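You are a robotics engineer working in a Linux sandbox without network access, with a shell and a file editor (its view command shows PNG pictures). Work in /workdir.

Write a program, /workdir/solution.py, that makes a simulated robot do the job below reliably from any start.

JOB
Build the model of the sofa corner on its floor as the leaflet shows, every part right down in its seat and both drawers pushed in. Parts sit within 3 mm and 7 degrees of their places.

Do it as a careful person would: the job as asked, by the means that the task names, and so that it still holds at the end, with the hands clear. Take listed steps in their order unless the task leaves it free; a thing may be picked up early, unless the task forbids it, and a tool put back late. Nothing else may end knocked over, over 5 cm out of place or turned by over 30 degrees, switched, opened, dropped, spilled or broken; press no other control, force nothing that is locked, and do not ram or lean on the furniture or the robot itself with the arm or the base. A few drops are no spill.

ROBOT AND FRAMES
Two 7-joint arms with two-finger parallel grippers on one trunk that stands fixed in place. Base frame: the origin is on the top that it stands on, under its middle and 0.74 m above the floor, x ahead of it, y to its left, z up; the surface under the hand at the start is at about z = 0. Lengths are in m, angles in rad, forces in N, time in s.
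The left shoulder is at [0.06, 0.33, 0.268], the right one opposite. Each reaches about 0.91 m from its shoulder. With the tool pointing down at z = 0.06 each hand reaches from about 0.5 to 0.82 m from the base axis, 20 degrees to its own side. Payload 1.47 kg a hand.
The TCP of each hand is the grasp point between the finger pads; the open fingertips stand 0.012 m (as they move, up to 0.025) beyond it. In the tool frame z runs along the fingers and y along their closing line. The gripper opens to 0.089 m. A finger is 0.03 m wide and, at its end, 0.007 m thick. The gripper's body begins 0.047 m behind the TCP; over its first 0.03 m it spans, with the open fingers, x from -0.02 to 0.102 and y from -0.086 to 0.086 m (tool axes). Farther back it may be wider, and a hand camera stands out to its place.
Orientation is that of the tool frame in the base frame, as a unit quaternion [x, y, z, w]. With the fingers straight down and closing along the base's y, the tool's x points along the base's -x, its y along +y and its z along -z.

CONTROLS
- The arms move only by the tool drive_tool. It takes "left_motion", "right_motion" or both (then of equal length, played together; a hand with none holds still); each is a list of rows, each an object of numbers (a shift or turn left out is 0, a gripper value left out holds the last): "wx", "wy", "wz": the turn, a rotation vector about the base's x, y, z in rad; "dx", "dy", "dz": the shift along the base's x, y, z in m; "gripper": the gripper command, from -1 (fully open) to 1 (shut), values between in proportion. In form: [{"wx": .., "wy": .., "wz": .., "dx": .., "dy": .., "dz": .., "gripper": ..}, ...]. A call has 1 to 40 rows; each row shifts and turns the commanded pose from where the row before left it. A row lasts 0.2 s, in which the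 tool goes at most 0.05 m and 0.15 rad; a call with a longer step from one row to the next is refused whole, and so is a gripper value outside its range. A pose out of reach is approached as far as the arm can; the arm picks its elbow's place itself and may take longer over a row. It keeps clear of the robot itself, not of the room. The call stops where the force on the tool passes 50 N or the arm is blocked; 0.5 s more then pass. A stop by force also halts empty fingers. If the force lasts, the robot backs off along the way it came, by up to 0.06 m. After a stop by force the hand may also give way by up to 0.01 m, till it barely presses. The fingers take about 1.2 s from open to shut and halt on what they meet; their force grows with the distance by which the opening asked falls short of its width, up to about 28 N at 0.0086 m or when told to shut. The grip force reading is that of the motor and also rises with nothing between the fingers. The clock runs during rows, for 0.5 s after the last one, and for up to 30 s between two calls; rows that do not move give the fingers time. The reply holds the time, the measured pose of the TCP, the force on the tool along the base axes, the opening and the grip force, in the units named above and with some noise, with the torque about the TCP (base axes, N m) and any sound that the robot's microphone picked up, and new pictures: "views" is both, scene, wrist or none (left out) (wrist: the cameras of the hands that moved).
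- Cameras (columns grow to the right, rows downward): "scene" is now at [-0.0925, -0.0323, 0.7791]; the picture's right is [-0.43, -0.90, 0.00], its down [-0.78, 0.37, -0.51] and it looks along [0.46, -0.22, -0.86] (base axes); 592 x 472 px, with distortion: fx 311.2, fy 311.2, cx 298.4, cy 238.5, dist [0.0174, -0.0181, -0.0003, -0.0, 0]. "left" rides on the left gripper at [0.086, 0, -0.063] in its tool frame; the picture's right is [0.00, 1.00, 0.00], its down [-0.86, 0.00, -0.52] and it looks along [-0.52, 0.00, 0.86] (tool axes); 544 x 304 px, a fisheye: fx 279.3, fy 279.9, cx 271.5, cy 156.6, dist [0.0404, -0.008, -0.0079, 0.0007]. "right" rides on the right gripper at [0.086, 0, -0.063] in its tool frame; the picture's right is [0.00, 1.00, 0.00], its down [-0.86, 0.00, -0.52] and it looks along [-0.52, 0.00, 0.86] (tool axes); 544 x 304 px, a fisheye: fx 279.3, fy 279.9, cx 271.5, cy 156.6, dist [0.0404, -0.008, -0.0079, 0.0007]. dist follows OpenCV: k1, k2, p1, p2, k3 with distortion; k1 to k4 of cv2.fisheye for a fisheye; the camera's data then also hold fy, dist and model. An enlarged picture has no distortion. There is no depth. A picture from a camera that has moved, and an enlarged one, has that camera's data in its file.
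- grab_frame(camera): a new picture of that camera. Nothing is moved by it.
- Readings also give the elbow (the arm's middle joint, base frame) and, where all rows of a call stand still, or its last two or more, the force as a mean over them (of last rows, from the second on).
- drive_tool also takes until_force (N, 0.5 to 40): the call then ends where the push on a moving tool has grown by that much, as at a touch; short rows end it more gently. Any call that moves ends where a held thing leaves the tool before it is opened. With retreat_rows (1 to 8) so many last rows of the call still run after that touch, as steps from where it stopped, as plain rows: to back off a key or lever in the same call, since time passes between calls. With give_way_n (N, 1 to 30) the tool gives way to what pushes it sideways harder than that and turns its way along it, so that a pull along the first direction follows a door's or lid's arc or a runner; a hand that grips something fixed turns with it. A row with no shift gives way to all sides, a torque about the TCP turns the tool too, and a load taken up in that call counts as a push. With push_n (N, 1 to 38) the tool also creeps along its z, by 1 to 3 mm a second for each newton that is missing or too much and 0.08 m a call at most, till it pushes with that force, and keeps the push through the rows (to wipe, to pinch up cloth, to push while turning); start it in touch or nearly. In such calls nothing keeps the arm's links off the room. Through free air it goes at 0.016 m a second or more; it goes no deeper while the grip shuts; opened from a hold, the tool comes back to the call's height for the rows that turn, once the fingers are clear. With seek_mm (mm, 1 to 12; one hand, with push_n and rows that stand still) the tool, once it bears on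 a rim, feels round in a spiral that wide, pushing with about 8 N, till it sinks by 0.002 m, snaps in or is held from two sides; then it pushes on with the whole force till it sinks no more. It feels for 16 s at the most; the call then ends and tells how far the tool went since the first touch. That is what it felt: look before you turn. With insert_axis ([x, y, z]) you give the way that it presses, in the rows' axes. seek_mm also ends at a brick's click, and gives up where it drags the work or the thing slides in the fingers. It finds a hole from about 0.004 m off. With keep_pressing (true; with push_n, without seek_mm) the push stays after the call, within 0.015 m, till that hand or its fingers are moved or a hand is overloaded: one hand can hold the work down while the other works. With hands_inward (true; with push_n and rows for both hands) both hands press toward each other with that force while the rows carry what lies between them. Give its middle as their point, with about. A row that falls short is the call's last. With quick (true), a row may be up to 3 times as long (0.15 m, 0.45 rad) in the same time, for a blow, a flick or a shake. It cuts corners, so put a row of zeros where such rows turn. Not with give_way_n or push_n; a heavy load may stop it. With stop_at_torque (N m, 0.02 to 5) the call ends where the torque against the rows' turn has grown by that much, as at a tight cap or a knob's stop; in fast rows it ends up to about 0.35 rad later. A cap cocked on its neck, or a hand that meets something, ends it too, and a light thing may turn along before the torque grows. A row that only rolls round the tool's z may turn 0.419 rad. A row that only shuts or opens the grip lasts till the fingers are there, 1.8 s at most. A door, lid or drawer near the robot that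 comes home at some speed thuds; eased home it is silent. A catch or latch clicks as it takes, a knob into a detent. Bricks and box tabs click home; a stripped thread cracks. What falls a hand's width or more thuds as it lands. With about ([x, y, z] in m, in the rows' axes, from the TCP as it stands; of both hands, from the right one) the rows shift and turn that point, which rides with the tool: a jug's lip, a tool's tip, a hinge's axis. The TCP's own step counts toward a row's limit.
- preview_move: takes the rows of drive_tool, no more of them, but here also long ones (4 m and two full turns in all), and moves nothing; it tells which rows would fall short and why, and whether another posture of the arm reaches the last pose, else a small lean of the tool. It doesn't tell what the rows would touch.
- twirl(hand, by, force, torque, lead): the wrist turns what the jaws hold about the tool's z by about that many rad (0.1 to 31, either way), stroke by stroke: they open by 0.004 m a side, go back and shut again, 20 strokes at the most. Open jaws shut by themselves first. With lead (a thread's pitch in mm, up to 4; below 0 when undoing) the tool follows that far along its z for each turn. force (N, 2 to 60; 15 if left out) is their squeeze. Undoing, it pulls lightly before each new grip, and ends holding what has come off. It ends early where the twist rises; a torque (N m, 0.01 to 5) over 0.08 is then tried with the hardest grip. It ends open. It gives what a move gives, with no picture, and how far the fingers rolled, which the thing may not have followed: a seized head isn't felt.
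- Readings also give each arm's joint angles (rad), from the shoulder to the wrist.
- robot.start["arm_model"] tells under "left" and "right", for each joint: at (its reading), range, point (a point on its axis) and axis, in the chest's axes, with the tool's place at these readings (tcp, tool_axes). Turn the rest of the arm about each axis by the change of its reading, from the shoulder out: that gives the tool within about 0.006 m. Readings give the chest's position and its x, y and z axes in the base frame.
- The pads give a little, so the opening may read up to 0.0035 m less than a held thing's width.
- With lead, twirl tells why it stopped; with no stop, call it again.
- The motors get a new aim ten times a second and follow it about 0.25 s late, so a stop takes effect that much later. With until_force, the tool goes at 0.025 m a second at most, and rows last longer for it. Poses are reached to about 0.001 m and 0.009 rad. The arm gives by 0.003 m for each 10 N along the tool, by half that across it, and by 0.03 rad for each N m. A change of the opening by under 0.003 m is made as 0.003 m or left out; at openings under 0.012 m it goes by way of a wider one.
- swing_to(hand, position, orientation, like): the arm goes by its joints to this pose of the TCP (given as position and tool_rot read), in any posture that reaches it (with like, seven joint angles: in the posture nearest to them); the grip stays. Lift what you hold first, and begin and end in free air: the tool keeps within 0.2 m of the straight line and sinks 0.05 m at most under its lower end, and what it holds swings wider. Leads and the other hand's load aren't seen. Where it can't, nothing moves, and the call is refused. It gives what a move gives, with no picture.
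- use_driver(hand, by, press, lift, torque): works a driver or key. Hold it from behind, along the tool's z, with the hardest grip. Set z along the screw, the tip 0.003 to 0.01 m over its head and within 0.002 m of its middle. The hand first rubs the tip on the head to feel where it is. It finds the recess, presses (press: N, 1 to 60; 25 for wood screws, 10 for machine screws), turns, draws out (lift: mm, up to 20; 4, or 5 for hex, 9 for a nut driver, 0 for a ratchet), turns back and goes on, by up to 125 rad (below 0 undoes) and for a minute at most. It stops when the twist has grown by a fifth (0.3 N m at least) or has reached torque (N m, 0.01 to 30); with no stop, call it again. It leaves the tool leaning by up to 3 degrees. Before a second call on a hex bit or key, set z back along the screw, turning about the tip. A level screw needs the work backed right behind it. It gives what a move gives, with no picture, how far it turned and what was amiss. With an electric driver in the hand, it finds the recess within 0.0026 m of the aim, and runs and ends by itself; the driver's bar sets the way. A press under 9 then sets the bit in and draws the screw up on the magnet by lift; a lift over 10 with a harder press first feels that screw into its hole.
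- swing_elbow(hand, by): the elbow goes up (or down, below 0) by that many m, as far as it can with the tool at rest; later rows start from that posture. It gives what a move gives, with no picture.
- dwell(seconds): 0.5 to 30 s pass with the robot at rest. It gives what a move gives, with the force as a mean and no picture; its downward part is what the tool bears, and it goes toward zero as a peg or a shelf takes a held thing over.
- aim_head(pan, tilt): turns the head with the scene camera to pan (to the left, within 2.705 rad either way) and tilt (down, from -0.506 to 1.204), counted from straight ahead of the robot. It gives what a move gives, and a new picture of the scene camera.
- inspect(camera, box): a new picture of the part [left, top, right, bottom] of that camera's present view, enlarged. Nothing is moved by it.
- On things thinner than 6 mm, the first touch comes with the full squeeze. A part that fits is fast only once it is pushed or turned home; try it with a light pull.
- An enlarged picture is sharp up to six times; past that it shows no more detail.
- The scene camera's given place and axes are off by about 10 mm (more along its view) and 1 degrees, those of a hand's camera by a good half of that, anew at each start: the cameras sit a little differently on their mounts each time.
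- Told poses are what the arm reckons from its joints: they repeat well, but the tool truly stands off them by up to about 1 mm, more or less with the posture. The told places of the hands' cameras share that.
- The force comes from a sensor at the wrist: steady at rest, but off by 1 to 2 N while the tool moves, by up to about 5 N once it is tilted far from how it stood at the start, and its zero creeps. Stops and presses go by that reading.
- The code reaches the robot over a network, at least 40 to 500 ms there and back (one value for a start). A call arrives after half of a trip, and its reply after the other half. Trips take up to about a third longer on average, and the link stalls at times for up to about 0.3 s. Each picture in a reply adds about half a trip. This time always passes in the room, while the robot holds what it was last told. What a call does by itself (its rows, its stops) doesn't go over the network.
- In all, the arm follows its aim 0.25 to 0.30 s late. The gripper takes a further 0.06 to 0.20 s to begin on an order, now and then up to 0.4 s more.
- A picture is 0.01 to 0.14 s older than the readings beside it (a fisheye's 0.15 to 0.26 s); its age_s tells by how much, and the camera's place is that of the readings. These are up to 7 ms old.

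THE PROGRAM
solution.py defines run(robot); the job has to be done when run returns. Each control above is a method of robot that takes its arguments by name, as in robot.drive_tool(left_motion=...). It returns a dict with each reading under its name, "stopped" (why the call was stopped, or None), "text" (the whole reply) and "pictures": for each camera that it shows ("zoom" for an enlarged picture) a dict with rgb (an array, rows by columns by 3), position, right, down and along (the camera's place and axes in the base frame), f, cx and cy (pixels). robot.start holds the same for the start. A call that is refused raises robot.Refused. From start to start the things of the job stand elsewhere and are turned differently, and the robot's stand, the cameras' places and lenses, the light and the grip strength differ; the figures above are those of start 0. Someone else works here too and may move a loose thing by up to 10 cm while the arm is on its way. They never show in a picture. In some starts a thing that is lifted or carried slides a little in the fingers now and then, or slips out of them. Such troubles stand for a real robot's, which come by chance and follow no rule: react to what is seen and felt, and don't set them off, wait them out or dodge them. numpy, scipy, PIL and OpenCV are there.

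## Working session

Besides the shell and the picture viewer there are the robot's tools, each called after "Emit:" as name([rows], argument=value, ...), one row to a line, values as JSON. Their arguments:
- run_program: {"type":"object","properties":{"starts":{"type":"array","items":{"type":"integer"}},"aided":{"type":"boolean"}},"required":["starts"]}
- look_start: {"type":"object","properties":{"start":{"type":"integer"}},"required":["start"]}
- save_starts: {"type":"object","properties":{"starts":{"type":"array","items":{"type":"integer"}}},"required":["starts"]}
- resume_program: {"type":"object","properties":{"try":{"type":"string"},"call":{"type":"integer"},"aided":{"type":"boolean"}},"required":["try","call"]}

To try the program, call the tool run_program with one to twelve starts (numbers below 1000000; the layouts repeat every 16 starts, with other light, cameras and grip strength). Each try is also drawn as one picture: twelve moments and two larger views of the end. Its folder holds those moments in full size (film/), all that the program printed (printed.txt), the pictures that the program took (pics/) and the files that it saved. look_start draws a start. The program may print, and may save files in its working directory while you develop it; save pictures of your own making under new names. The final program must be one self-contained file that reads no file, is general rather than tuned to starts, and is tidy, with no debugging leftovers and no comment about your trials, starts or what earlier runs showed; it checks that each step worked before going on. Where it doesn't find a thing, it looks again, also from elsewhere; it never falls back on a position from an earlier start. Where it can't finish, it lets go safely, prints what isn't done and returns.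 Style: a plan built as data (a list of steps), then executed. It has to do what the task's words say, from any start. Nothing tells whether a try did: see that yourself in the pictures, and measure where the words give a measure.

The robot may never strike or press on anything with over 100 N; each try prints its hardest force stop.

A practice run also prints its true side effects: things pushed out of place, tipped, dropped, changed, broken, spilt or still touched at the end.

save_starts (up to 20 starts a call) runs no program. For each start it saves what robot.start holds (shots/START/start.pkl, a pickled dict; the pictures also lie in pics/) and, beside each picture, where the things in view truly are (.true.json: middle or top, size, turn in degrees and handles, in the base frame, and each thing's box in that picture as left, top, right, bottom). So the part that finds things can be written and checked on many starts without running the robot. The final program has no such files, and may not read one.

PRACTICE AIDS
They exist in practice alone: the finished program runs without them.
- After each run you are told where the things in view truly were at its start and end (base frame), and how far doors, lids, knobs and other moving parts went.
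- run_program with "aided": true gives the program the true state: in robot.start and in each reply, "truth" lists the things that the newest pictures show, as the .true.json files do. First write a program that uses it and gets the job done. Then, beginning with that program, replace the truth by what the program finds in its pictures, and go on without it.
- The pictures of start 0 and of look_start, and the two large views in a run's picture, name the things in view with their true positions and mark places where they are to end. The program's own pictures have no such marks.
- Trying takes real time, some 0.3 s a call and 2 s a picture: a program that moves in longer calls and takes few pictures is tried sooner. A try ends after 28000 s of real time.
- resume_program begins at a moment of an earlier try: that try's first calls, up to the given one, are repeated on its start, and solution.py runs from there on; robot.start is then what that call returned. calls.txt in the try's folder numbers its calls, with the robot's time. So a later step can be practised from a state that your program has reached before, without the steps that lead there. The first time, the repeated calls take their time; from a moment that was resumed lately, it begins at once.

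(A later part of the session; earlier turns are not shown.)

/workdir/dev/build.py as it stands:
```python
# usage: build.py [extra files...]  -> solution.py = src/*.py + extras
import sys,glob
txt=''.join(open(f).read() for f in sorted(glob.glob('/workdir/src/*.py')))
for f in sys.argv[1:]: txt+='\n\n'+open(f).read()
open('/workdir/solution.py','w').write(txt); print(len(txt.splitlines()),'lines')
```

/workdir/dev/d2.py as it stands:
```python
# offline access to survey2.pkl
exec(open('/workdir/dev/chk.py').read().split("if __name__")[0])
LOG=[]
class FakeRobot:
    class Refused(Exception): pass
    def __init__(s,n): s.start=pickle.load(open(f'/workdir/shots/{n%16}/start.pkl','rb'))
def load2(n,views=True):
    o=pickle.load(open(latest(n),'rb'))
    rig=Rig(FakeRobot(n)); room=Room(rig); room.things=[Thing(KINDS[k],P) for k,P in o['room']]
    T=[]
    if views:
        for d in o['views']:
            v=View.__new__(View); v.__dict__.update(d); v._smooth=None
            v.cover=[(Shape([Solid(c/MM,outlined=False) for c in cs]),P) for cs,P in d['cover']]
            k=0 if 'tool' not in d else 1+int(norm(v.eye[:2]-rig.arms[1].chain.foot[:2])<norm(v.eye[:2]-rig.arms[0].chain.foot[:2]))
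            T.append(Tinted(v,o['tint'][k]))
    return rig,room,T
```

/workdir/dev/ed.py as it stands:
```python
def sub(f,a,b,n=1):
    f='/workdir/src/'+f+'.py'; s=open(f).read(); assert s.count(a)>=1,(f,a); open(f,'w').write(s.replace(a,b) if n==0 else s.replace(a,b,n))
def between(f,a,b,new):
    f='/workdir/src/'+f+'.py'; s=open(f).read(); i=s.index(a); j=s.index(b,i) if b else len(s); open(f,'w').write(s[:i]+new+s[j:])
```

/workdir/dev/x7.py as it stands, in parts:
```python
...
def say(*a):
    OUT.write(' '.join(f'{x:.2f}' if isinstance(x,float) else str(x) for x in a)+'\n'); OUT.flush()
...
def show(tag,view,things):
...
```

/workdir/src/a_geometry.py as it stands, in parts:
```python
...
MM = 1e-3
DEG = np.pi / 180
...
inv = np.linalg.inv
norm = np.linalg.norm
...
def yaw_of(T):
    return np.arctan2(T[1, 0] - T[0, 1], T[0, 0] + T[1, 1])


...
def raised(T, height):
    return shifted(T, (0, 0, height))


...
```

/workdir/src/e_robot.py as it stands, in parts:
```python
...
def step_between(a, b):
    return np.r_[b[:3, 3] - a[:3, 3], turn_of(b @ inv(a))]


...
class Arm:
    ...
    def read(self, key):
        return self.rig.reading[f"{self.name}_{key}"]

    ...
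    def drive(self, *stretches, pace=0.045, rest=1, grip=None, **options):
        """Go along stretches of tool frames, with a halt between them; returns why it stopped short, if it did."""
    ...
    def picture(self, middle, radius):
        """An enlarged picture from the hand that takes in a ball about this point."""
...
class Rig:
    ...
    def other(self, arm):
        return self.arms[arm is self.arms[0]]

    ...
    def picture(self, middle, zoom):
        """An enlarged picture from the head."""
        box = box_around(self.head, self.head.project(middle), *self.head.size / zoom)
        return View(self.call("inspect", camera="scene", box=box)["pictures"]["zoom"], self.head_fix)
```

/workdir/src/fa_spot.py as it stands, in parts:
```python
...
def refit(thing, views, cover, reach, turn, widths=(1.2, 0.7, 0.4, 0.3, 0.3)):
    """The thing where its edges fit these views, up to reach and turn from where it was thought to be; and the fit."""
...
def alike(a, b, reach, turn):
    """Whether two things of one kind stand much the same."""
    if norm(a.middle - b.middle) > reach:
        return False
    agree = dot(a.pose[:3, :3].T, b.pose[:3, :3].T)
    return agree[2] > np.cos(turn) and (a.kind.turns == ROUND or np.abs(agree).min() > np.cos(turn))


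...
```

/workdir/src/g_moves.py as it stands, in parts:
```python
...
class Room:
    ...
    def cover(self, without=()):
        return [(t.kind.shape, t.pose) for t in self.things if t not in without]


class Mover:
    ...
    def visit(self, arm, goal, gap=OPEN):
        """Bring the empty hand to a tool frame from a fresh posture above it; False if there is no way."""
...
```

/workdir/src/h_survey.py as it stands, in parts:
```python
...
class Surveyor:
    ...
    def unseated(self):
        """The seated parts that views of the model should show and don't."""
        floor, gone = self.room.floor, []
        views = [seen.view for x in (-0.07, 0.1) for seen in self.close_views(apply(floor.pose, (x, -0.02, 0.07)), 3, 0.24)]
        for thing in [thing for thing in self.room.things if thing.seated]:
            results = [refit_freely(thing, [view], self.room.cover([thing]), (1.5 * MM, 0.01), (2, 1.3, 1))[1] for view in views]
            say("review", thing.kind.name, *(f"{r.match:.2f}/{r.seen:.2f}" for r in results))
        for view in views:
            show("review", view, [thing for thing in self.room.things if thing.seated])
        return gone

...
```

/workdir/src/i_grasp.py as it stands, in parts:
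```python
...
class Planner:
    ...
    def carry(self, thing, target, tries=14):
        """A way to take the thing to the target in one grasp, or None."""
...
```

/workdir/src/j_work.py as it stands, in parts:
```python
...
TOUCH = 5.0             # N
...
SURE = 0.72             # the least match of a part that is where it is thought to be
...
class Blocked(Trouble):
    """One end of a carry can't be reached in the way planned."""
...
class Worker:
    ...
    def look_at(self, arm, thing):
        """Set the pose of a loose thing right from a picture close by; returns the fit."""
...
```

```bash
cd /workdir && cat src/j_work.py src/k_plan.py
```

```text
# ---------------------------------------------------------------------------
# Picking up, carrying and seating
# ---------------------------------------------------------------------------

TOUCH = 5.0             # N
CREEP = 1.2 * MM        # a row's length where a touch is expected
LOW_HOVER = 7 * MM      # how far before the mouth of the seat the last picture is taken
SEATED = 1.5 * MM       # how far short of the end of its way a part may stop
SURE = 0.72             # the least match of a part that is where it is thought to be


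def refit_held(view, kind, hold, cover):
    """The tool's frame in the held part's as a picture shows it, with the part where it was or slid in the fingers."""
    down = -view.tool[2, :3]
    axes = frame(turn=np.c_[np.cross((0, 1, 0), down), (0, 1, 0), down]) @ frame((0, 0, 0.015))

    def pose(x):
        return axes @ twist(x) @ inv(axes) @ inv(hold)

    def place(v, x):
        return inv(v.T) @ v.tool @ pose(x)

    still = fit([view], kind.shape, place, np.zeros(6), np.array([0.3, 0.4, 0.3, 4, 6, 8]) * MM, cover, widths=(0.7, 0.4, 0.3))
    steps = grid((0, 1), (0, 1), (0.01, 0.001), (0, 1), (0.2, 0.02), (0, 1)) + (0, 0, 0.007, 0, 0, 0)
    moved = fit([view], kind.shape, place, np.zeros(6), np.array([0.5, 0.4, 8, 6, 150, 10]) * MM, cover,
                (steps, 0.018 + 0.2 * kind.shape.radius, 0.6 * MM))
    found = moved if moved.match > still.match + 0.08 else still
    say("held", kind.name, "still", still.x * 1e3, still.match, "moved", moved.x * 1e3, moved.match)
    return inv(pose(found.x)), found


def holding(carry):
    return abs(carry.arm.gap - carry.width + 1.5 * MM) < 3.5 * MM


def check_hold(carry):
    """Note where the carried part is now; raises Lost if it has left the fingers."""
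    carry.thing.pose = carry.arm.tool @ inv(carry.hold)
    if not holding(carry) or "left the tool" in (carry.arm.rig.reading["stopped"] or ""):
        say("slip", carry.arm.gap * 1e3, carry.arm.rig.reading["stopped"], carry.thing.middle * 1e3)
        raise Lost(carry.thing, "slipped out of the fingers")


class Blocked(Trouble):
    """One end of a carry can't be reached in the way planned."""

    def __init__(self, carry, end):
        super().__init__(f"the {carry.arm.name} hand can't {('take', 'deliver')[end]} the {carry.thing.kind.name} that way")
        self.name = carry.names[end]


class Worker:
    """Does the handling of one part at a time."""

    def __init__(self, room, mover):
        self.room, self.mover = room, mover
        self.carry = None       # the carry under way, from shutting the fingers to opening them

    def free_hand(self):
        """Put back what a hand still holds after a mishap."""
        carry, self.carry = self.carry, None
        if carry and holding(carry):
            check_hold(carry)
            self.put_back(carry)

    def look_at(self, arm, thing):
        """Set the pose of a loose thing right from a picture close by; returns the fit."""
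        view = arm.picture(thing.middle, thing.kind.shape.radius + 0.035)
        cover = self.room.cover([thing])
        found, result = refit(thing, [view], cover, 8 * MM, 10 * DEG)
        say("look", thing.kind.name, (found.middle - thing.middle) * 1e3, yaw_of(found.pose @ inv(thing.pose)) / DEG, result.match, result.seen)
        show("look", view, [found])
        if result.match > SURE:
            thing.pose = found.pose
        return result

    def approach(self, carry):
        if not self.mover.visit(carry.arm, raised(carry.grasp, carry.look), carry.opening):
            raise Blocked(carry, 0)

    def pick(self, carry):
        """Take hold of the part from above it; its hold in the carry is then the measured one."""
        arm, thing, planned = carry.arm, carry.thing, carry.grasp
        if self.look_at(arm, thing).match < SURE:
            raise Lost(thing, "is not where it was seen")
        gaps = carry.width, carry.opening
        for other in self.room.things:
            if other.kind.grips and other is not thing and not other.seated and hand_room(carry.grasp[None], gaps, other.blocks)[0] < 6 * MM:
                self.look_at(arm, other)
        change = step_between(planned, carry.grasp)
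        if norm(change[:3]) > 0.012 or norm(change[3:]) > 0.25 or hand_room(carry.grasp[None], gaps, self.room.blocks([thing]))[0] < 1 * MM:
            raise Trouble(f"the {thing.kind.name} needs another grasp")
        if not arm.can_follow([raised(carry.grasp, carry.look - 0.012), carry.grasp]):
            raise Blocked(carry, 0)
        arm.drive(raised(carry.grasp, carry.look - 0.012), rest=0)
        if arm.drive(carry.grasp, pace=0.005, until_force=TOUCH):
            arm.drive(raised(carry.grasp, carry.look))
            raise Lost(thing, "was in the way of the fingers")
        thing.pose, carry.spin = thing.pose @ carry.spin, np.eye(4)
        self.grip(carry)

    def shove(self, carry):
        """Bear on the part's top or on the ground behind it with the shut fingers, and move them along."""
        arm, start, end = carry.arm, carry.grasp, carry.landing @ carry.hold
        if not arm.can_follow([start, end]):
            raise Blocked(carry, 0)
        arm.drive(raised(start, 0.01), pace=0.02, rest=0, until_force=TOUCH)
        if arm.drive(raised(start, -0.01), pace=2 * MM, rest=0, until_force=3.0):
            arm.drive(shifted(arm.aim, end[:3, 3] - start[:3, 3]), pace=3 * MM, push_n=5)
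            carry.thing.pose = carry.landing
        arm.drive(raised(arm.aim, carry.look), pace=0.015)

    def grip(self, carry):
        """Shut the fingers, and measure how the part sits in them."""
        arm, thing = carry.arm, carry.thing
        arm.set_gap(0.0)
        view = arm.picture(thing.middle, thing.kind.shape.radius + 0.008)
        found, result = refit(thing, [view], self.room.cover([thing]), 3 * MM, 4 * DEG)
        say("grip", arm.gap * 1e3, carry.width * 1e3, (inv(arm.tool) @ np.r_[found.middle - thing.middle, 0])[:3] * 1e3, yaw_of(found.pose @ inv(thing.pose)) / DEG, result.match, result.seen)
        show("grip", view, [found])
        if not holding(carry) or result.match < 0.45:
            self.let_go(arm, min(max(carry.opening, arm.gap + 8 * MM), OPEN), carry.look * UP)
            raise Lost(thing, "could not be gripped")
        thing.pose, carry.origin, carry.hold = found.pose, found.pose, inv(found.pose) @ view.tool
        self.carry = carry

    def let_go(self, arm, gap, away):
        arm.set_gap(gap)
        self.carry = None
        arm.drive(shifted(arm.aim, away), pace=0.015)

    def transport(self, carry, pose):
        """Carry the part to a pose; False if there is no way."""
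        try:
            arrived = self.mover.go(carry.arm, pose @ carry.hold, carry.width, (carry.thing, inv(carry.hold)))
        except Trouble as trouble:
            print(f"On the way with the {carry.thing.kind.name}: {trouble}.")
            arrived = False
        check_hold(carry)
        return arrived

    def bring(self, carry):
        """Carry the part to just before its landing."""
        if not self.transport(carry, shifted(carry.landing, carry.standoff)):
            raise Blocked(carry, 1)

    def put_back(self, carry):
        """Stand the part where it was taken from or, if there is no way there, on what is under it."""
        if norm(carry.thing.pose[:3, 3] - carry.origin[:3, 3]) < 3 * MM or self.transport(carry, raised(carry.origin, 0.02)):
            self.set_down(carry, carry.origin, carry.opening)
        else:
            self.set_down(carry, raised(carry.thing.pose, -carry.thing.corners[:, 2].min()), carry.opening)
            raise Lost(carry.thing, "had to be left on the way")

    def set_down(self, carry, pose, release):
        """Lower the carried part from above a pose till it touches, and let go."""
        arm, thing = carry.arm, carry.thing
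        view = arm.picture(thing.middle, thing.kind.shape.radius + 0.02)
        carry.hold, _ = refit_held(view, thing.kind, carry.hold, ())
        goal = pose @ carry.hold
        if not arm.drive(raised(goal, 4 * MM), pace=0.005, until_force=TOUCH):
            arm.drive(raised(goal, -3 * MM), pace=CREEP, rest=0, until_force=3.0)
        check_hold(carry)
        say("set down", step_between(goal, arm.tool) * 1e3)
        thing.pose = pose
        self.let_go(arm, release, 0.04 * UP)

    def sight(self, view, thing, carrier):
        """The carrier's pose as this view shows it, where the camera's own errors are those for the part."""
        floor = self.room.floor
        seen, r1 = fit_freely(view, LANDMARKS, floor.pose, np.array([1.5, 1.5, 0.7, 2, 2, 4]) * MM, (1.2, 0.7, 0.4, 0.3), self.room.cover([floor]))
        error = seen @ inv(floor.pose)
        say("floor", r1.x * 1e3, r1.spread[:3] * 1e3, r1.match, r1.seen)
        if carrier is not floor:
            cover = [(shape, error @ pose) for shape, pose in self.room.cover([carrier, thing])] + [(thing.kind.shape, thing.pose)]
            slack = np.array([1.5, 1.5, 0.4, 2, 2, 1e-3 if carrier.kind.turns == ROUND else 10]) * MM
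            seen, r2 = fit_freely(view, carrier.kind.shape, error @ carrier.pose, slack, (1.2, 0.7, 0.4, 0.3), cover)
            say("carrier", r2.x * 1e3, r2.spread[:3] * 1e3, r2.match, r2.seen)
        return seen

    def sight_seat(self, carry, carrier):
        """The tool frame at which the held part is in its seat, from a picture of both."""
        arm, thing = carry.arm, carry.thing
        check_hold(carry)
        view = arm.picture(carry.landing[:3, 3], 0.11)
        carry.hold, _ = refit_held(view, thing.kind, carry.hold, self.room.cover([thing]))
        thing.pose = view.tool @ inv(carry.hold)
        seen = self.sight(view, thing, carrier)
        show("seat", view, [thing, Thing(carrier.kind, seen)])
        return seen @ inv(carrier.pose) @ carry.landing @ carry.hold

    def insert(self, carry, carrier, entry):
        """Move the carried part home in its seat; False if it doesn't go in."""
        arm, way = carry.arm, unit(entry)
        goal = self.sight_seat(carry, carrier)
        if norm(carry.standoff) > norm(entry) + LOW_HOVER + 6 * MM:
            arm.drive(shifted(goal, carry.standoff + 3 * MM * way), rest=0)
            arm.drive(shifted(goal, -entry - LOW_HOVER * way), pace=0.005, rest=2, until_force=TOUCH)
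            goal = self.sight_seat(carry, carrier)
        for feel in (False, False, True, True):
            arm.drive(shifted(goal, -entry - 6 * MM * way), shifted(goal, -entry - 2.5 * MM * way), rest=1)
            check_hold(carry)
            stopped = arm.drive(shifted(goal, 3 * MM * way), pace=CREEP, rest=0, until_force=TOUCH)
            check_hold(carry)
            say("insert", bool(stopped), "short", (goal[:3, 3] - arm.tool[:3, 3]) @ way * 1e3, "off", step_between(goal, arm.tool) * 1e3, arm.force)
            short = (goal[:3, 3] - arm.tool[:3, 3]) @ way
            if short > SEATED and (feel or short < norm(entry) - 3.5 * MM):
                arm.play([{}] * 2, push_n=10, seek_mm=3, insert_axis=way.tolist())
                check_hold(carry)
                say("seek", step_between(goal, arm.tool) * 1e3, arm.rig.reading["stopped"], arm.rig.reading["text"][-300:].replace("\n", "|"))
            short = (goal[:3, 3] - arm.tool[:3, 3]) @ way
            if short < SEATED:
                return True
            arm.drive(shifted(arm.aim, -(max(norm(entry) - short, 0) + 5 * MM) * way), pace=0.004, rest=2)
            goal = self.sight_seat(carry, carrier)
        return False

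    def seat(self, carry, carrier, entry):
        """Put the carried part home and let go; its pose is then the one that a last picture shows."""
        arm, thing = carry.arm, carry.thing
        if not self.insert(carry, carrier, entry):
            arm.drive(shifted(carry.landing, carry.standoff) @ carry.hold, pace=0.01)
            raise Blocked(carry, 1)
        thing.pose = carry.landing
        self.let_go(arm, carry.release, -0.012 * unit(entry))
        arm.drive(raised(arm.aim, 0.04), rest=2)
        view = arm.picture(thing.middle, max(thing.kind.shape.radius + 0.03, 0.09))
        error = self.sight(view, thing, self.room.floor) @ inv(self.room.floor.pose)
        cover = [(shape, error @ pose) for shape, pose in self.room.cover([thing])]
        slack = np.array([2, 2, 2, 20, 20, 1e-3 if thing.kind.turns == ROUND else 20]) * MM
        pose, result = fit_freely(view, thing.kind.shape, error @ carry.landing, slack, (1.5, 1, 0.6, 0.4), cover)
        say("after", result.x * 1e3, result.match, result.seen)
        show("after", view, [Thing(thing.kind, pose)])
        if result.match < 0.55 or result.seen < 0.05:
            raise Lost(thing, "is not to be seen in its seat")
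        thing.pose = inv(error) @ pose


# ---------------------------------------------------------------------------
# The plan, in the leaflet's order
# ---------------------------------------------------------------------------

@dataclass
class Step:
    name: str
    kind: Kind
    carrier: Kind           # the part that holds the seat
    seat: tuple             # where the part's origin ends, in the carrier's frame (mm)
    travel: tuple           # its way from the mouth of the seat to the end (mm)


INTO_FLOOR, ONTO_PINS = (0, 0, -10), (0, 0, -7.8)
PLAN = [
    Step("rear left leg", LEG, FLOOR, (-66, 17, 20), INTO_FLOOR),
    Step("rear right leg", LEG, FLOOR, (66, 17, 20), INTO_FLOOR),
    Step("front left leg", LEG, FLOOR, (-66, -17, 20), INTO_FLOOR),
    Step("front right leg", LEG, FLOOR, (66, -17, 20), INTO_FLOOR),
    Step("sofa base", BASE, FLOOR, (0, 0, 52), (0, 0, -6.6)),
    Step("left seat pad", PAD, BASE, (-32.7, -8.2, 16), ONTO_PINS),
    Step("right seat pad", PAD, BASE, (32.7, -8.2, 16), ONTO_PINS),
    Step("sofa back", BACK, BASE, (0, 21.2, 16), ONTO_PINS),
    Step("left armrest", ARMREST, BASE, (-75.2, -8.2, 16), ONTO_PINS),
    Step("right armrest", ARMREST, BASE, (75.2, -8.2, 16), ONTO_PINS),
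    Step("left trestle", TRESTLE, FLOOR, (-32, -94, 20), INTO_FLOOR),
    Step("right trestle", TRESTLE, FLOOR, (32, -94, 20), INTO_FLOOR),
    Step("table top", TOP, FLOOR, (0, -94, 62), (0, 0, -8.6)),
    Step("lamp stand", STAND, FLOOR, (-120, 22, 20), INTO_FLOOR),
    Step("lampshade", SHADE, STAND, (0, 0, 100), (0, 0, -12)),
    Step("sideboard", SIDEBOARD, FLOOR, (152, 26, 20), INTO_FLOOR),
    Step("vase", VASE, SIDEBOARD, (26, 0, 70.4), (0, 0, -7)),
    Step("left drawer", DRAWER, SIDEBOARD, (-24, -9, 46.6), (0, 35, 0)),
    Step("right drawer", DRAWER, SIDEBOARD, (24, -9, 46.6), (0, 35, 0)),
    Step("window", WINDOW, FLOOR, (0, 66, 20), INTO_FLOOR),
]

ATTEMPTS, ROUNDS = 20, 3
IN_PLACE, IN_LINE = 2.5 * MM, 4 * DEG


def in_place(thing, target):
    """The pose of the seat if the thing stands in it, else None."""
    poses = target.pose @ spins(target.turns)
    pose = poses[np.argmax(np.einsum("nij,ij->n", poses[:, :3, :3], thing.pose[:3, :3]))]
    off = step_between(pose, thing.pose)
    turn = off[3:5] if target.turns == ROUND else off[3:]
    return pose if norm(off[:3]) < IN_PLACE and norm(turn) < IN_LINE else None


class Unfinished(Exception):
    """A step can't be done."""


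class Builder:
    """Works through the plan."""

    def __init__(self, robot):
        self.rig = Rig(robot)
        self.room = Room(self.rig)
        self.mover = Mover(self.rig, self.room)
        self.surveyor = Surveyor(self.rig, self.room, self.mover)
        self.planner = Planner(self.room, self.mover)
        self.worker = Worker(self.room, self.mover)
        self.done = {}          # for each step that is done, the part in its seat
        self.lost = []          # parts to be looked for before anything else is done

    def get_ready(self):
        self.surveyor.find_floor()
        self.surveyor.calibrate_hands()
        self.surveyor.calibrate_head()
        self.surveyor.find_leaflet()
        self.surveyor.survey()

    def target(self, step):
        carrier = self.room.of(step.carrier)[0].pose
        return Target(carrier @ frame(np.array(step.seat) * MM), step.kind.turns, carrier[:3, :3] @ np.array(step.travel) * MM)

    def fetch(self, carry, watchful):
        """Pick a part up and bring it to just before its landing."""
        self.worker.approach(carry)
        for thing in self.surveyor.absent([self.surveyor.hand_view(carry.arm)]) if watchful else ():
            raise Lost(thing, "has been moved")
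        self.worker.pick(carry)
        self.worker.bring(carry)

    def advance(self, step, target, watchful):
        """Take a part to the seat, or to a place from which it can be taken there."""
        if not self.room.loose(step.kind):
            self.surveyor.take_stock()
        parts = self.room.loose(step.kind)
        if not parts:
            raise Unfinished(f"no {step.kind.name} is to be seen")
        for thing in parts:
            if thing.doubt:
                self.surveyor.settle_doubt(thing)
        carry = next(filter(None, (self.planner.carry(thing, target) for thing in parts)), None)
        if carry:
            say("carry", describe(carry))
            self.fetch(carry, watchful)
            self.worker.seat(carry, self.room.of(step.carrier)[0], target.entry)
            return
        carry = next(filter(None, (self.planner.detour(thing, target) for thing in parts)), None)
        if carry:
            say("detour", describe(carry), "to", carry.landing[:3, 3] * 1e3, carry.landing[2, :3])
            self.fetch(carry, watchful)
            self.worker.set_down(carry, carry.landing, carry.release)
            return
        carry = next(filter(None, map(self.planner.shove, parts)), None)
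        if carry:
            say("shove", describe(carry), "to", carry.landing[:3, 3] * 1e3)
            self.worker.approach(carry)
            self.worker.shove(carry)
            self.lost.append(carry.thing)
            return
        self.planner.begin(bold=True)
        raise Lost(parts[0], "can't be taken as it was seen")

    def note_if_done(self, step, target):
        for thing in self.room.loose(step.kind):
            pose = in_place(thing, target)
            if pose is not None and not self.lost:
                thing.pose, thing.seated, self.done[step.name] = pose, True, thing
                return True
        return False

    def do(self, step):
        """Carry out one step, and see that its part is in the seat."""
        target = self.target(step)
        self.planner.begin()
        for attempt in range(ATTEMPTS):
            if self.note_if_done(step, target):
                return
            say("==", step.name, "t", self.rig.reading["time_s"], clock())
            try:
                self.worker.free_hand()
                if self.lost:
                    self.surveyor.look_again(self.lost.pop(), target.pose)
                else:
                    self.advance(step, target, attempt < 6)
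            except Trouble as trouble:
                print(f"{step.name}: {trouble}.")
                say("TROUBLE", trouble)
                if isinstance(trouble, Blocked):
                    self.planner.barred.add(trouble.name)
                elif isinstance(trouble, Lost):
                    self.lost.append(trouble.thing)
        raise Unfinished(f"the {step.name} could not be put in its seat")

    def review(self):
        """Look the model over, and take the parts that have left their seats off the list of what is done."""
        for thing in self.surveyor.unseated():
            name = next(name for name, part in self.done.items() if part is thing)
            print(f"{name}: it is no longer in its seat.")
            del self.done[name]
            self.lost.append(thing)

    @property
    def undone(self):
        return [step for step in PLAN if step.name not in self.done]

    def build(self):
        self.get_ready()
        for _ in range(ROUNDS):
            for step in self.undone:
                self.do(step)
            self.review()
            if not self.undone:
                return

    def withdraw(self):
        """Put down what is held, and take both hands away from the work."""
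        for action in (self.worker.free_hand, self.mover.park_both):
            try:
                action()
            except Trouble as trouble:
                print(f"While withdrawing: {trouble}.")


def run(robot):
    builder = Builder(robot)
    ROOM[0] = builder.room
    try:
        builder.build()
    except (Trouble, Unfinished) as trouble:
        print(f"Stopped: {trouble}.")
    builder.withdraw()
    finish(builder)
    undone = ", ".join(step.name for step in builder.undone)
    print(f"Not done: {undone}." if undone else "The model is built.")
```

```bash
cd /workdir && ls -d */ | head -30; ls runs | tail -12; for n in 3 5 8; do f=$(ls -d runs/027_start$n); echo == $f; grep -E "^review|TROUBLE" $f/log.txt; done
```

```text
dev/
pics/
runs/
shots/
src/
start0/
022_start9
023_start0
024_start4
025_start4
026_start4
027_start1
027_start10
027_start3
027_start5
027_start6
027_start8
028_start1
== runs/027_start3
TROUBLE the drawer is not to be seen in its seat
review window 0.91/0.38 0.98/0.54 0.92/0.47 0.91/0.58 0.96/0.39 0.91/0.42
review base 1.00/0.34 0.00/0.00 0.99/0.36 0.99/0.40 0.99/0.13 1.00/0.05
review back 0.95/0.70 0.99/0.55 0.86/0.73 0.94/0.67 0.93/0.55 0.90/0.77
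review sideboard 0.77/0.21 0.90/0.06 0.76/0.42 0.59/0.73 0.95/0.68 0.81/0.49
review table top 0.99/1.00 0.96/0.98 0.96/0.95 0.97/1.00 0.89/1.00 0.99/1.00
review pad 0.68/0.84 0.95/0.47 0.93/0.72 0.77/0.64 0.99/0.30 0.78/1.00
review pad 0.73/1.00 0.95/0.42 0.53/0.76 0.89/0.77 0.99/0.36 0.75/0.83
review armrest 0.84/0.70 1.00/0.52 0.93/1.00 0.00/0.00 1.00/0.42 0.99/0.47
review armrest 0.88/1.00 1.00/0.43 0.84/0.68 0.81/1.00 0.95/0.72 0.80/0.71
review drawer 0.95/0.22 0.00/0.00 0.99/0.21 0.96/0.22 0.96/0.09 0.98/0.24
review lamp stand 0.99/0.12 0.86/0.12 0.99/0.35 0.00/0.00 0.00/0.00 0.00/0.00
review vase 0.00/0.00 0.00/0.00 0.96/0.80 0.97/0.77 0.99/0.83 0.99/0.79
review lampshade 0.94/1.00 0.96/1.00 0.93/1.00 0.98/0.23 0.00/0.00 0.00/0.00
review trestle 0.00/0.00 0.73/0.24 0.81/0.17 0.00/0.00 0.52/0.24 0.00/0.00
review trestle 0.00/0.00 0.71/0.26 0.00/0.00 0.86/0.15 0.60/0.25 0.00/0.00
review leg 0.00/0.00 0.00/0.00 0.00/0.00 0.00/0.00 0.00/0.00 0.00/0.00
review leg 0.00/0.00 0.00/0.00 0.00/0.00 0.00/0.00 0.00/0.00 0.00/0.00
review leg 0.00/0.00 0.00/0.00 0.00/0.00 0.00/0.00 0.00/0.00 0.00/0.00
review leg 0.00/0.00 0.00/0.00 0.00/0.00 0.00/0.00 0.00/0.00 0.00/0.00
review drawer 0.00/0.00 0.00/0.00 0.97/0.26 0.99/0.20 0.86/0.08 0.97/0.20
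== runs/027_start5
review window 0.77/0.33 0.98/0.63 0.83/0.55 0.90/0.56 0.99/0.38 0.86/0.54
review base 0.99/0.35 0.98/0.34 0.92/0.11 0.99/0.09 0.99/0.31 0.99/0.40
review back 0.94/0.69 0.98/1.00 0.99/0.79 0.97/1.00 0.99/0.90 0.89/0.71
review sideboard 0.55/0.12 0.93/0.11 0.89/0.47 0.96/0.77 0.92/0.55 0.68/0.63
review table top 0.99/0.67 0.94/0.96 0.94/1.00 0.74/1.00 0.94/1.00 0.96/0.85
review pad 0.85/1.00 0.99/0.52 0.88/0.65 0.99/0.49 0.94/0.58 0.84/0.71
review pad 0.89/1.00 0.97/0.53 0.97/0.74 1.00/0.44 0.90/0.58 0.95/0.76
review armrest 0.89/0.80 1.00/0.47 0.91/0.88 0.99/0.47 0.91/0.65 0.68/0.34
review armrest 0.96/0.77 0.99/0.47 0.97/0.65 0.85/0.83 1.00/0.46 0.97/1.00
review drawer 0.00/0.00 0.00/0.00 0.96/0.19 0.97/0.20 0.96/0.13 0.95/0.22
review drawer 0.00/0.00 0.00/0.00 0.96/0.25 0.85/0.19 0.96/0.14 0.86/0.24
review lamp stand 0.96/0.29 0.78/0.15 0.95/0.39 0.99/0.21 0.00/0.00 0.99/0.11
review vase 0.00/0.00 0.00/0.00 0.95/0.62 0.96/0.89 0.99/0.47 0.97/0.78
review lampshade 0.95/1.00 0.97/1.00 0.92/1.00 0.97/1.00 0.00/0.00 0.95/0.72
review trestle 0.00/0.00 0.66/0.21 0.35/0.21 0.40/0.13 0.60/0.18 0.00/0.00
review trestle 0.00/0.00 0.92/0.22 0.30/0.07 0.78/0.24 0.94/0.18 0.94/0.16
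review leg 0.00/0.00 0.00/0.00 0.00/0.00 0.00/0.00 0.00/0.00 0.00/0.00
review leg 0.00/0.00 0.00/0.00 0.00/0.00 0.00/0.00 0.00/0.00 0.00/0.00
review leg 0.00/0.00 0.00/0.00 0.00/0.00 0.00/0.00 0.00/0.00 0.00/0.00
review leg 0.00/0.00 0.00/0.00 0.00/0.00 0.00/0.00 0.00/0.00 0.00/0.00
== runs/027_start8
TROUBLE the leg slipped out of the fingers
TROUBLE the pad slipped out of the fingers
TROUBLE the pad has been moved
TROUBLE the lamp stand slipped out of the fingers
TROUBLE the lamp stand is not where it was seen
TROUBLE the lamp stand is not where it was seen
TROUBLE the lamp stand is not where it was seen
TROUBLE the lamp stand is not where it was seen
TROUBLE the lamp stand is not where it was seen
TROUBLE the sideboard has been moved
TROUBLE the drawer is not to be seen in its seat
review window 0.85/0.31 0.99/0.63 0.89/0.58 0.86/0.42 0.98/0.25 1.00/0.42
review base 1.00/0.35 0.00/0.00 1.00/0.11 0.99/0.44 0.99/0.31 0.99/0.29
review back 0.97/0.69 0.99/1.00 0.80/0.85 0.95/0.57 0.84/0.81 0.99/0.85
review pad 0.93/1.00 0.99/0.43 0.81/0.68 0.90/0.81 0.99/0.43 0.94/0.63
review armrest 0.95/0.76 1.00/0.47 0.89/1.00 0.93/0.72 0.99/0.46 1.00/0.34
review armrest 0.90/1.00 0.99/0.45 0.99/0.66 0.78/1.00 0.83/0.80 0.99/0.49
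review drawer 0.00/0.00 0.00/0.00 0.98/0.19 0.98/0.25 0.94/0.16 0.97/0.16
review vase 0.00/0.00 0.00/0.00 0.95/0.61 0.99/0.79 0.95/0.89 0.99/0.75
review lampshade 0.92/1.00 0.98/1.00 0.88/1.00 0.00/0.00 0.97/0.20 0.00/0.00
review trestle 0.00/0.00 0.62/0.23 0.78/0.21 0.85/0.10 0.55/0.17 0.92/0.18
review trestle 0.00/0.00 0.52/0.21 0.00/0.00 0.72/0.06 0.71/0.26 0.84/0.14
review leg 0.00/0.00 0.00/0.00 0.00/0.00 0.00/0.00 0.00/0.00 0.00/0.00
review leg 0.00/0.00 0.00/0.00 0.00/0.00 0.00/0.00 0.00/0.00 0.00/0.00
review leg 0.00/0.00 0.00/0.00 0.00/0.00 0.00/0.00 0.00/0.00 0.00/0.00
review leg 0.00/0.00 0.00/0.00 0.00/0.00 0.00/0.00 0.00/0.00 0.00/0.00
review pad 0.94/1.00 0.97/0.52 0.70/0.74 0.94/0.83 1.00/0.39 0.96/0.62
review table top 0.99/1.00 0.96/1.00 0.90/1.00 0.81/1.00 0.87/1.00 0.94/1.00
review lamp stand 0.99/0.25 0.99/0.10 0.98/0.35 0.00/0.00 0.00/0.00 0.00/0.00
review sideboard 0.62/0.10 0.98/0.09 0.92/0.44 0.67/0.63 0.99/0.49 0.88/0.52
review drawer 0.00/0.00 0.00/0.00 0.95/0.25 0.95/0.22 0.87/0.16 0.96/0.15
```

```bash
cd /workdir && cat dev/sh.py dev/r1.py dev/r7.py dev/p1.py dev/mont.py
```

```text
# load debug shots
exec(open('/workdir/dev/d2.py').read())
def shot(f):
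    o=pickle.load(open(f,'rb')); d=o['view']
    v=View.__new__(View); v.__dict__.update(d); v._smooth=None
    v.cover=[(Shape([Solid(c/MM,outlined=False) for c in cs]),P) for cs,P in d['cover']]
    return v,[Thing(KINDS[k],P) for k,P in o['things']],[Thing(KINDS[k],P) for k,P in o['room']]
def shots(run,pat): return sorted(glob.glob(f'/workdir/runs/{run}/s*{pat}*.pkl'))
exec(open('/workdir/dev/p1.py').read().split("if __name__")[0])
def fromrun(run,n):
    rig=Rig(FakeRobot(n)); room=Room(rig); room.things=[Thing(KINDS[k],P,s) for k,P,s in pickle.load(open(f'/workdir/runs/{run}/room.pkl','rb'))]
    room.add_wall(room.of(LEAFLET)[0]); room.fence()
    for a in rig.arms: a.table_tint=0
    mv=Mover(rig,room); return rig,room,mv,Planner(room,mv)
def target(room,name):
    st=next(s for s in PLAN if s.name==name); car=room.of(st.carrier)[0]
    return st,Target(car.pose@frame(np.array(st.seat)*MM),st.kind.turns,car.pose[:3,:3]@np.array(st.travel)*MM)
if __name__=='__main__':
    for k in STOCK:
        if k.grips: print(k.name,[tuple(r[2,:3].round(1)) for r in k.rests],regrips(k))
# planner stress test: dropped parts
import os
exec(open('/workdir/dev/r1.py').read().split("if __name__=='__main__':\n    for k")[0])
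def solve(pl,th,tg,n=6):
    pl.begin(); out=[]; bold=False
    for _ in range(n):
        t0=time.time(); c=pl.carry(th,tg)
        if c: return True,out+[f'carry {desc(c)} {time.time()-t0:.0f}s']
        c=pl.detour(th,tg); how='detour'
        if not c: c=pl.shove(th); how='drag'
        if not c:
            if bold: return False,out+[f'stuck {time.time()-t0:.0f}s']
            bold=True; pl.begin(True); out.append('BOLD'); continue
        d=desc(c); th.pose=c.landing; out.append(f'{how} {d} to {(th.middle*1e3).round().astype(int).tolist()} {th.pose[2,:3].round(1).tolist()} {time.time()-t0:.0f}s')
    return False,out
def case(seed):
    rng=np.random.default_rng(seed); n=int(rng.choice([k for k in range(16) if os.path.exists(f'/workdir/dev/set/room{k}.pkl')]))
    rig,room,mv,pl=setup(n); k=rng.integers(len(PLAN)-1)
    for st in PLAN[:k]:
        t=room.loose(st.kind)[0]; t.pose=target(room,st.name)[1].pose; t.seated=True
    st,tg=target(room,PLAN[k].name); th=room.loose(st.kind)[0]; a=th.middle.copy(); kind=th.kind
    w=np.array([1.0]+[2.0]*len(kind.falls)+[0.3]*len(kind.perches)); r=rng.choice(len(w),p=w/w.sum())
    while True:
        s=rng.choice([0,rng.random()]); p=(a+(tg.pose[:3,3]-a)*s)[:2]+rng.normal(0,0.035,2)
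        for z in (0,0.03):
            th.pose=upright(*p,z,rng.uniform(0,6.28))@kind.rests[r]
            loc=apply(inv(room.floor.pose),th.middle)
            if z and not ((loc[:2]>FLOOR.shape.low[:2]+0.01)&(loc[:2]<FLOOR.shape.high[:2]-0.01)).all(): continue
            if clearance(carried(raised(th.pose,0.001),kind.blocks),room.blocks([th])[1:])>0: return n,rig,room,mv,pl,st,tg,th,r
if __name__=='__main__':
  if sys.argv[1]=='run':
    rig,room,mv,pl=fromrun(sys.argv[2],int(sys.argv[2].split('start')[1])); st,tg=target(room,sys.argv[3]); th=room.loose(st.kind)[-1]
    print(th.middle*1e3,*solve(pl,th,tg)[1],sep='\n    ')
  else:
   for seed in range(int(sys.argv[1]),int(sys.argv[2])):
    n,rig,room,mv,pl,st,tg,th,r=case(seed); m=(th.middle*1e3).round().astype(int).tolist(); t0=time.time()
    ok,out=solve(pl,th,tg)
    print(seed,n,st.name,'rest',r,m,'OK' if ok else 'FAIL',len(out),f'{time.time()-t0:.0f}s',' '.join(o.split()[0] for o in out) if ok else ' | '.join(out),flush=True)
# offline planning of the whole job
exec(open('/workdir/dev/d2.py').read())
def setup(n):
    rig=Rig(FakeRobot(n)); room=Room(rig); room.things=[Thing(KINDS[k],P) for k,P in pickle.load(open(f'/workdir/dev/set/room{n}.pkl','rb'))]
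    room.add_wall(room.of(LEAFLET)[0]); room.fence()
    for a in rig.arms: a.table_tint=0
    mv=Mover(rig,room); return rig,room,mv,Planner(room,mv)
def tilt(T):
    return np.copysign(np.arccos(np.clip(-T[2,2],-1,1)),T[2,0])/DEG
def desc(c):
    return f'{c.arm.name[0].upper()} w{c.width*1e3:.0f} t{tilt(c.grasp):.0f}/{tilt(c.landing@c.hold):.0f} m{(c.opening-c.width)*500:.0f}/{(c.release-c.width)*500:.0f} h{apply(c.hold,(0,0,fingertip(c.width))).__mul__(1e3).round().astype(int).tolist()} so{norm(c.standoff)*1e3:.0f}'
if __name__=='__main__':
  verbose='v' in sys.argv
  for n in [int(a) for a in sys.argv[1:] if a!='v']:
    rig,room,mv,pl=setup(n); placed=[]; t0=time.time(); out=[]
    for st in PLAN:
        car=room.of(st.carrier)[0]; t1=time.time()
        tg=Target(car.pose@frame(np.array(st.seat)*MM),st.kind.turns,car.pose[:3,:3]@np.array(st.travel)*MM)
        cands=[t for t in room.of(st.kind) if t not in placed]; c=None; how=''
        for th in cands:
            c=pl.carry(th,tg)
            if c: break
        if not c:
            for th in cands:
                d=pl.detour(th,tg)
                if d: how=f"DETOUR {th.middle[:2].round(2)} {desc(d)} to {d.landing[:2,3].round(2)} "; th.pose=d.landing; c=pl.carry(th,tg); break
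        if not c and not how:
            for th in cands:
                d=pl.shove(th)
                if d: how=f"DRAG {th.middle[:2].round(3)} {desc(d)} to {d.landing[:2,3].round(3)} "; th.pose=d.landing; c=pl.carry(th,tg); break
        if not c: how+=f'FAIL {th.middle[:2].round(3)}'; th.pose=tg.pose
        else: how+=desc(c); th.pose=c.landing
        placed.append(th)
        odd=not c or 'DETOUR' in how or ' t0/0 m9' not in how.replace('-0','0')
        if verbose or odd: print('  ',n,st.name,how,f'{time.time()-t1:.1f}s')
    print(n,'done',round(time.time()-t0),'s')
import sys,cv2,numpy as np
# usage: mont.py out cols scale [rot] files...
out,cols,sc=sys.argv[1],int(sys.argv[2]),float(sys.argv[3]); fs=sys.argv[4:]
rot=False
if fs[0]=='rot': rot=True; fs=fs[1:]
ims=[cv2.imread(f) for f in fs]
if rot: ims=[i[::-1,::-1].copy() for i in ims]
H=max(i.shape[0] for i in ims); W=max(i.shape[1] for i in ims)
rows=-(-len(ims)//cols); M=np.zeros((rows*H,cols*W,3),np.uint8)
for k,i in enumerate(ims):
    cv2.putText(i,fs[k].split('/')[-1][:-4],(3,14),0,0.45,(0,0,255),1)
    M[k//cols*H:k//cols*H+i.shape[0],k%cols*W:k%cols*W+i.shape[1]]=i
if sc!=1: M=cv2.resize(M,None,fx=sc,fy=sc,interpolation=cv2.INTER_AREA if sc<1 else cv2.INTER_CUBIC)
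cv2.imwrite(out,M)
```

```bash
cd /workdir && grep -B8 -A6 "drawer is not to be seen" runs/027_start3/log.txt runs/027_start8/log.txt | cut -c1-220; rm -f pics/m.png; python dev/mont.py pics/m.png 2 1 runs/027_start3/s*after_drawer.jpg runs/027_start8/s*after_drawer.jpg
```

```text
runs/027_start3/log.txt-look drawer [0.46 0.   0.  ] -0.01 0.93 1.00
runs/027_start3/log.txt-grip 12.00 12.00 [-0.03  0.37  0.  ] 0.50 0.94 0.93
runs/027_start3/log.txt-held drawer still [ 0.08 -0.04 -0.06  0.05  1.33  0.14] 0.93 moved [ 0.1  -0.04 -0.01  0.18  5.13  0.07] 0.93
runs/027_start3/log.txt-floor [ 0.06  0.    0.09 -0.08 -0.1  -0.2 ] [0.47 1.5  0.57] 0.64 0.05
runs/027_start3/log.txt-carrier [-0.28 -0.62  0.01  0.09 -0.01  0.68] [0.21 0.24 0.4 ] 0.73 0.39
runs/027_start3/log.txt-insert False short -3.11 off [ 3.11  0.34 -0.23  1.71  1.37  0.63] [-1.5 -0.5 -1. ]
runs/027_start3/log.txt-floor [ 0.11  0.34 -0.17  0.25  0.03  0.03] [0.28 0.27 0.39] 0.73 0.24
runs/027_start3/log.txt-after [0. 0. 0. 0. 0. 0.] 0.00 0.00
runs/027_start3/log.txt:TROUBLE the drawer is not to be seen in its seat
runs/027_start3/log.txt-== right drawer t 868.10 792
runs/027_start3/log.txt-seen at drawer [ 1.49  0.88 -0.32 -3.63  0.1  -1.53] 0.97 0.23
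runs/027_start3/log.txt-== window t 916.70 806
runs/027_start3/log.txt-carry R from [ 463. -371.   76.] w12 t0/0 m9/9 h[0, 0, 121] so22
runs/027_start3/log.txt-look window [-0.05 -0.76  0.  ] -0.09 0.99 1.00
runs/027_start3/log.txt-grip 12.00 12.00 [0.   0.51 0.  ] -0.01 0.98 0.58
--
runs/027_start8/log.txt-look drawer [-0.48 -0.37  0.  ] -0.53 0.87 1.00
runs/027_start8/log.txt-grip 12.10 12.00 [0.11 1.   0.  ] 0.85 0.82 0.92
runs/027_start8/log.txt-held drawer still [ 0.03 -0.06  0.07 -0.11 -0.56  0.98] 0.93 moved [-0.   -0.07  0.19 -0.13  2.01  1.17] 0.94
runs/027_start8/log.txt-floor [ 0.19  0.02  0.1  -0.04 -0.15 -0.02] [0.42 1.49 0.5 ] 0.76 0.06
runs/027_start8/log.txt-carrier [0.67 0.06 0.01 0.   0.1  1.15] [0.2  0.21 0.4 ] 0.96 0.38
runs/027_start8/log.txt-insert False short -1.60 off [ 1.6  -0.54 -0.2  -4.39  1.54 -5.62] [-3.9 -1.8  1.5]
runs/027_start8/log.txt-floor [ 0.17 -0.42 -0.28  0.3   0.14 -0.55] [0.29 0.27 0.4 ] 0.85 0.20
runs/027_start8/log.txt-after [0. 0. 0. 0. 0. 0.] 0.00 0.00
runs/027_start8/log.txt:TROUBLE the drawer is not to be seen in its seat
runs/027_start8/log.txt-== right drawer t 1683.40 1149
runs/027_start8/log.txt-seen at drawer [ 1.36  0.41 -0.25 -6.49  0.22 -1.99] 0.96 0.20
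runs/027_start8/log.txt-== window t 1725.50 1161
runs/027_start8/log.txt-carry R from [ 453. -564.   76.] w12 t-0/-0 m9/9 h[0, 0, 121] so22
runs/027_start8/log.txt-look window [-0.47 -1.3   0.  ] -0.08 0.99 0.95
runs/027_start8/log.txt-grip 12.10 12.00 [0.   0.81 0.  ] 0.01 0.99 0.46
```

View /workdir/pics/m.png

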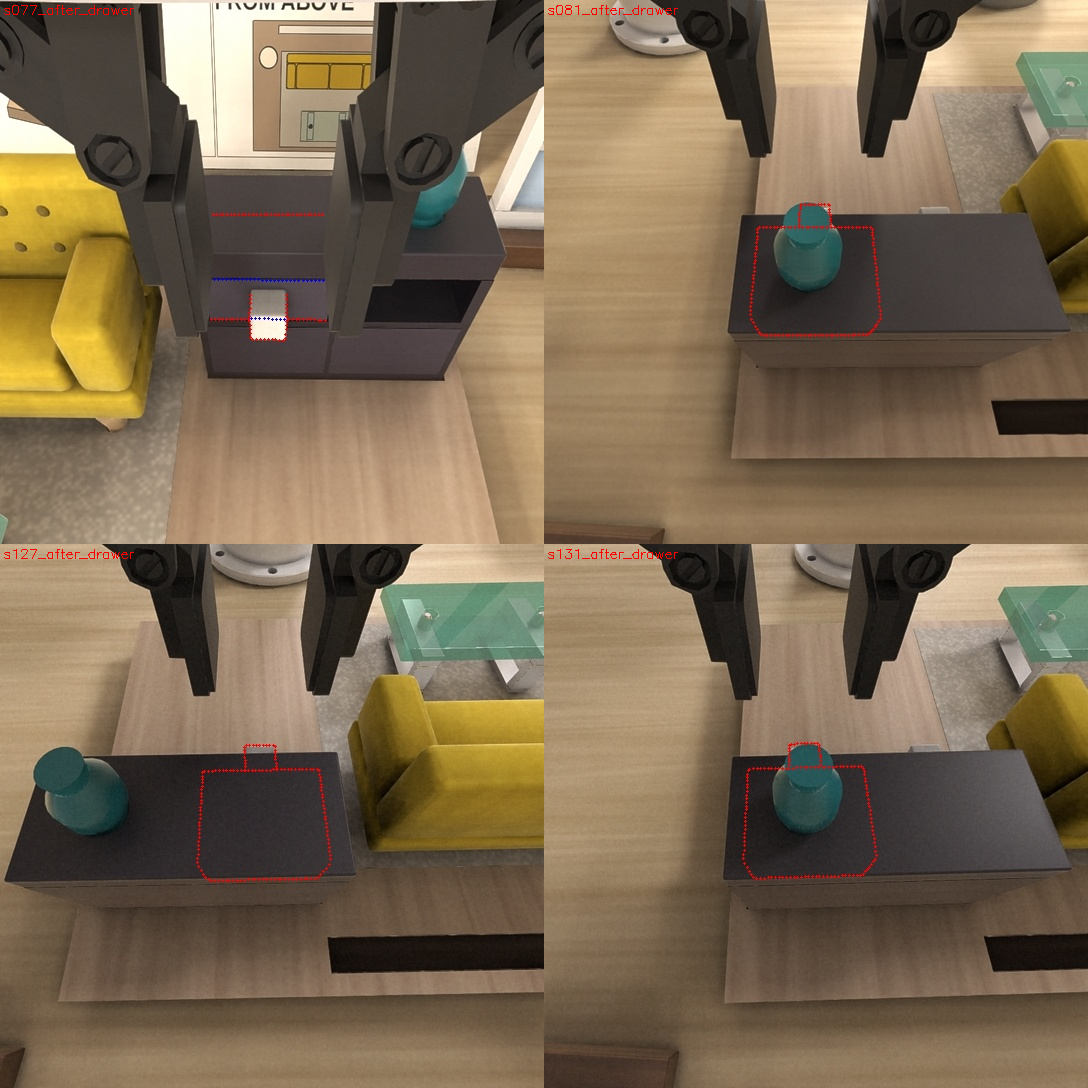

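```bash
cd /workdir && python - <<'E'
exec(open('/workdir/dev/ed.py').read())
sub('j_work','''        if not self.mover.visit(carry.arm, raised(carry.grasp, carry.look), carry.opening):
            raise Blocked(carry, 0)
''','''        try:
            arrived = self.mover.visit(carry.arm, raised(carry.grasp, carry.look), carry.opening)
        except Trouble as trouble:
            print(f"On the way to the {carry.thing.kind.name}: {trouble}.")
            arrived = False
        if not arrived:
            raise Blocked(carry, 0)
''')
sub('j_work','''        if arm.drive(carry.grasp, pace=0.005, until_force=TOUCH):
''','''        if arm.drive(carry.grasp, pace=0.005, until_force=TOUCH) and norm(step_between(carry.grasp, arm.tool)[:3]) > 1.5 * MM:
''')
sub('j_work','''        self.carry = None       # the carry under way, from shutting the fingers to opening them
''','''        self.carry = None       # the carry under way, from shutting the fingers to opening them
        self.faint = []         # things as they fitted a close picture only poorly
''')
between('j_work','    def look_at(self','    def approach','''    def look_at(self, arm, thing):
        """Set the pose of a loose thing right from a picture close by; False if the picture doesn't bear it out."""
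        view = arm.picture(thing.middle, thing.kind.shape.radius + 0.035)
        found, result = refit(thing, [view], self.room.cover([thing]), 8 * MM, 10 * DEG)
        say("look", thing.kind.name, (found.middle - thing.middle) * 1e3, yaw_of(found.pose @ inv(thing.pose)) / DEG, result.match, result.seen)
        show("look", view, [found])
        repeats = sum(other.kind is thing.kind and alike(other, found, 4 * MM, 10 * DEG) for other in self.faint)
        if result.match < SURE - 0.1 * min(repeats, 2):
            self.faint.append(found)
            return False
        thing.pose = found.pose
        return True

''')
sub('j_work','''        if self.look_at(arm, thing).match < SURE:
''','''        if not self.look_at(arm, thing):
''')
sub('h_survey','''            say("review", thing.kind.name, *(f"{r.match:.2f}/{r.seen:.2f}" for r in results))
''','''            say("review", thing.kind.name, *(f"{r.match:.2f}/{r.seen:.2f}" for r in results))
            matches = [result.match for result in results if result.seen > 0.15]
            gone += [thing] * (len(matches) > 1 and max(matches) < (0.45 if thing.kind.mirrors else 0.7))
''')
E
python dev/build.py dev/x7.py; (time python dev/p1.py 7 11 12 13 14 15) 2>&1 | cut -c1-200
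```

```text
2352 lines
   7 rear right leg R w13 t15/15 m9/9 h[0, 2, 21] so22 4.3s
   7 right seat pad L w41 t-0/-0 m5/9 h[4, 0, 7] so20 0.8s
   7 right armrest L w17 t-15/-15 m9/9 h[0, 6, 23] so56 0.9s
   7 right trestle R w12 t-30/-30 m9/9 h[0, 6, 27] so22 0.9s
   7 lamp stand R w12 t-30/-30 m9/9 h[0, 2, 79] so22 5.8s
   7 vase R w19 t-30/-30 m5/9 h[0, -2, 19] so19 9.8s
7 done 49 s
   11 left seat pad R w41 t0/0 m2/9 h[-4, 0, 7] so20 1.1s
   11 left armrest L w17 t-15/-15 m9/9 h[0, -6, 22] so56 0.8s
   11 right trestle R w48 t-30/-30 m9/5 h[16, 0, 24] so22 0.8s
   11 right drawer DETOUR [ 0.36 -0.73] R w43 t-0/-0 m9/9 h[0, 2, 6] so14 to [0.4  0.06] R w12 t-0/-0 m9/9 h[0, -30, 3] so47 3.9s
11 done 40 s
   12 rear left leg L w13 t-15/-15 m9/9 h[0, -2, 21] so22 4.1s
   12 sofa base R w58 t-0/-0 m5/9 h[0, 0, 4] so19 0.4s
   12 left seat pad L w64 t30/30 m9/3 h[0, -11, 11] so20 0.9s
   12 right trestle R w12 t-30/-30 m9/9 h[0, 6, 27] so22 1.0s
   12 lamp stand R w12 t-30/-30 m9/9 h[0, -5, 83] so22 5.5s
12 done 37 s
   13 rear left leg L w13 t-30/-30 m9/9 h[0, -2, 23] so22 5.2s
   13 front left leg R w13 t15/15 m9/9 h[0, 2, 21] so22 5.8s
   13 left seat pad L w41 t0/0 m2/9 h[32, 0, 7] so20 0.6s
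   13 right trestle R w48 t-15/-15 m9/9 h[9, 0, 18] so22 0.8s
   13 vase R w19 t-15/-15 m9/9 h[0, -9, 16] so19 3.6s
13 done 38 s
   14 rear right leg L w13 t15/15 m9/9 h[0, 5, 22] so22 3.9s
   14 left seat pad R w41 t-30/-30 m9/9 h[11, 0, 11] so20 1.0s
   14 right seat pad R w41 t-15/-15 m9/9 h[-4, 0, 9] so20 0.7s
   14 right trestle R w48 t-30/-30 m9/5 h[-12, 0, 26] so22 0.7s
14 done 32 s
   15 rear left leg R w13 t-30/-30 m9/9 h[0, -4, 24] so22 4.9s
   15 rear right leg L w13 t-15/-15 m9/9 h[0, 10, 20] so22 5.3s
   15 front left leg R w13 t-30/-30 m9/9 h[0, 4, 22] so22 7.3s
   15 left seat pad L w41 t15/15 m9/9 h[0, 0, 8] so20 0.7s
   15 right trestle R w48 t-15/-15 m9/5 h[4, 0, 21] so22 0.9s
15 done 37 s

real	3m53.240s
user	3m41.283s
sys	0m13.485s
```

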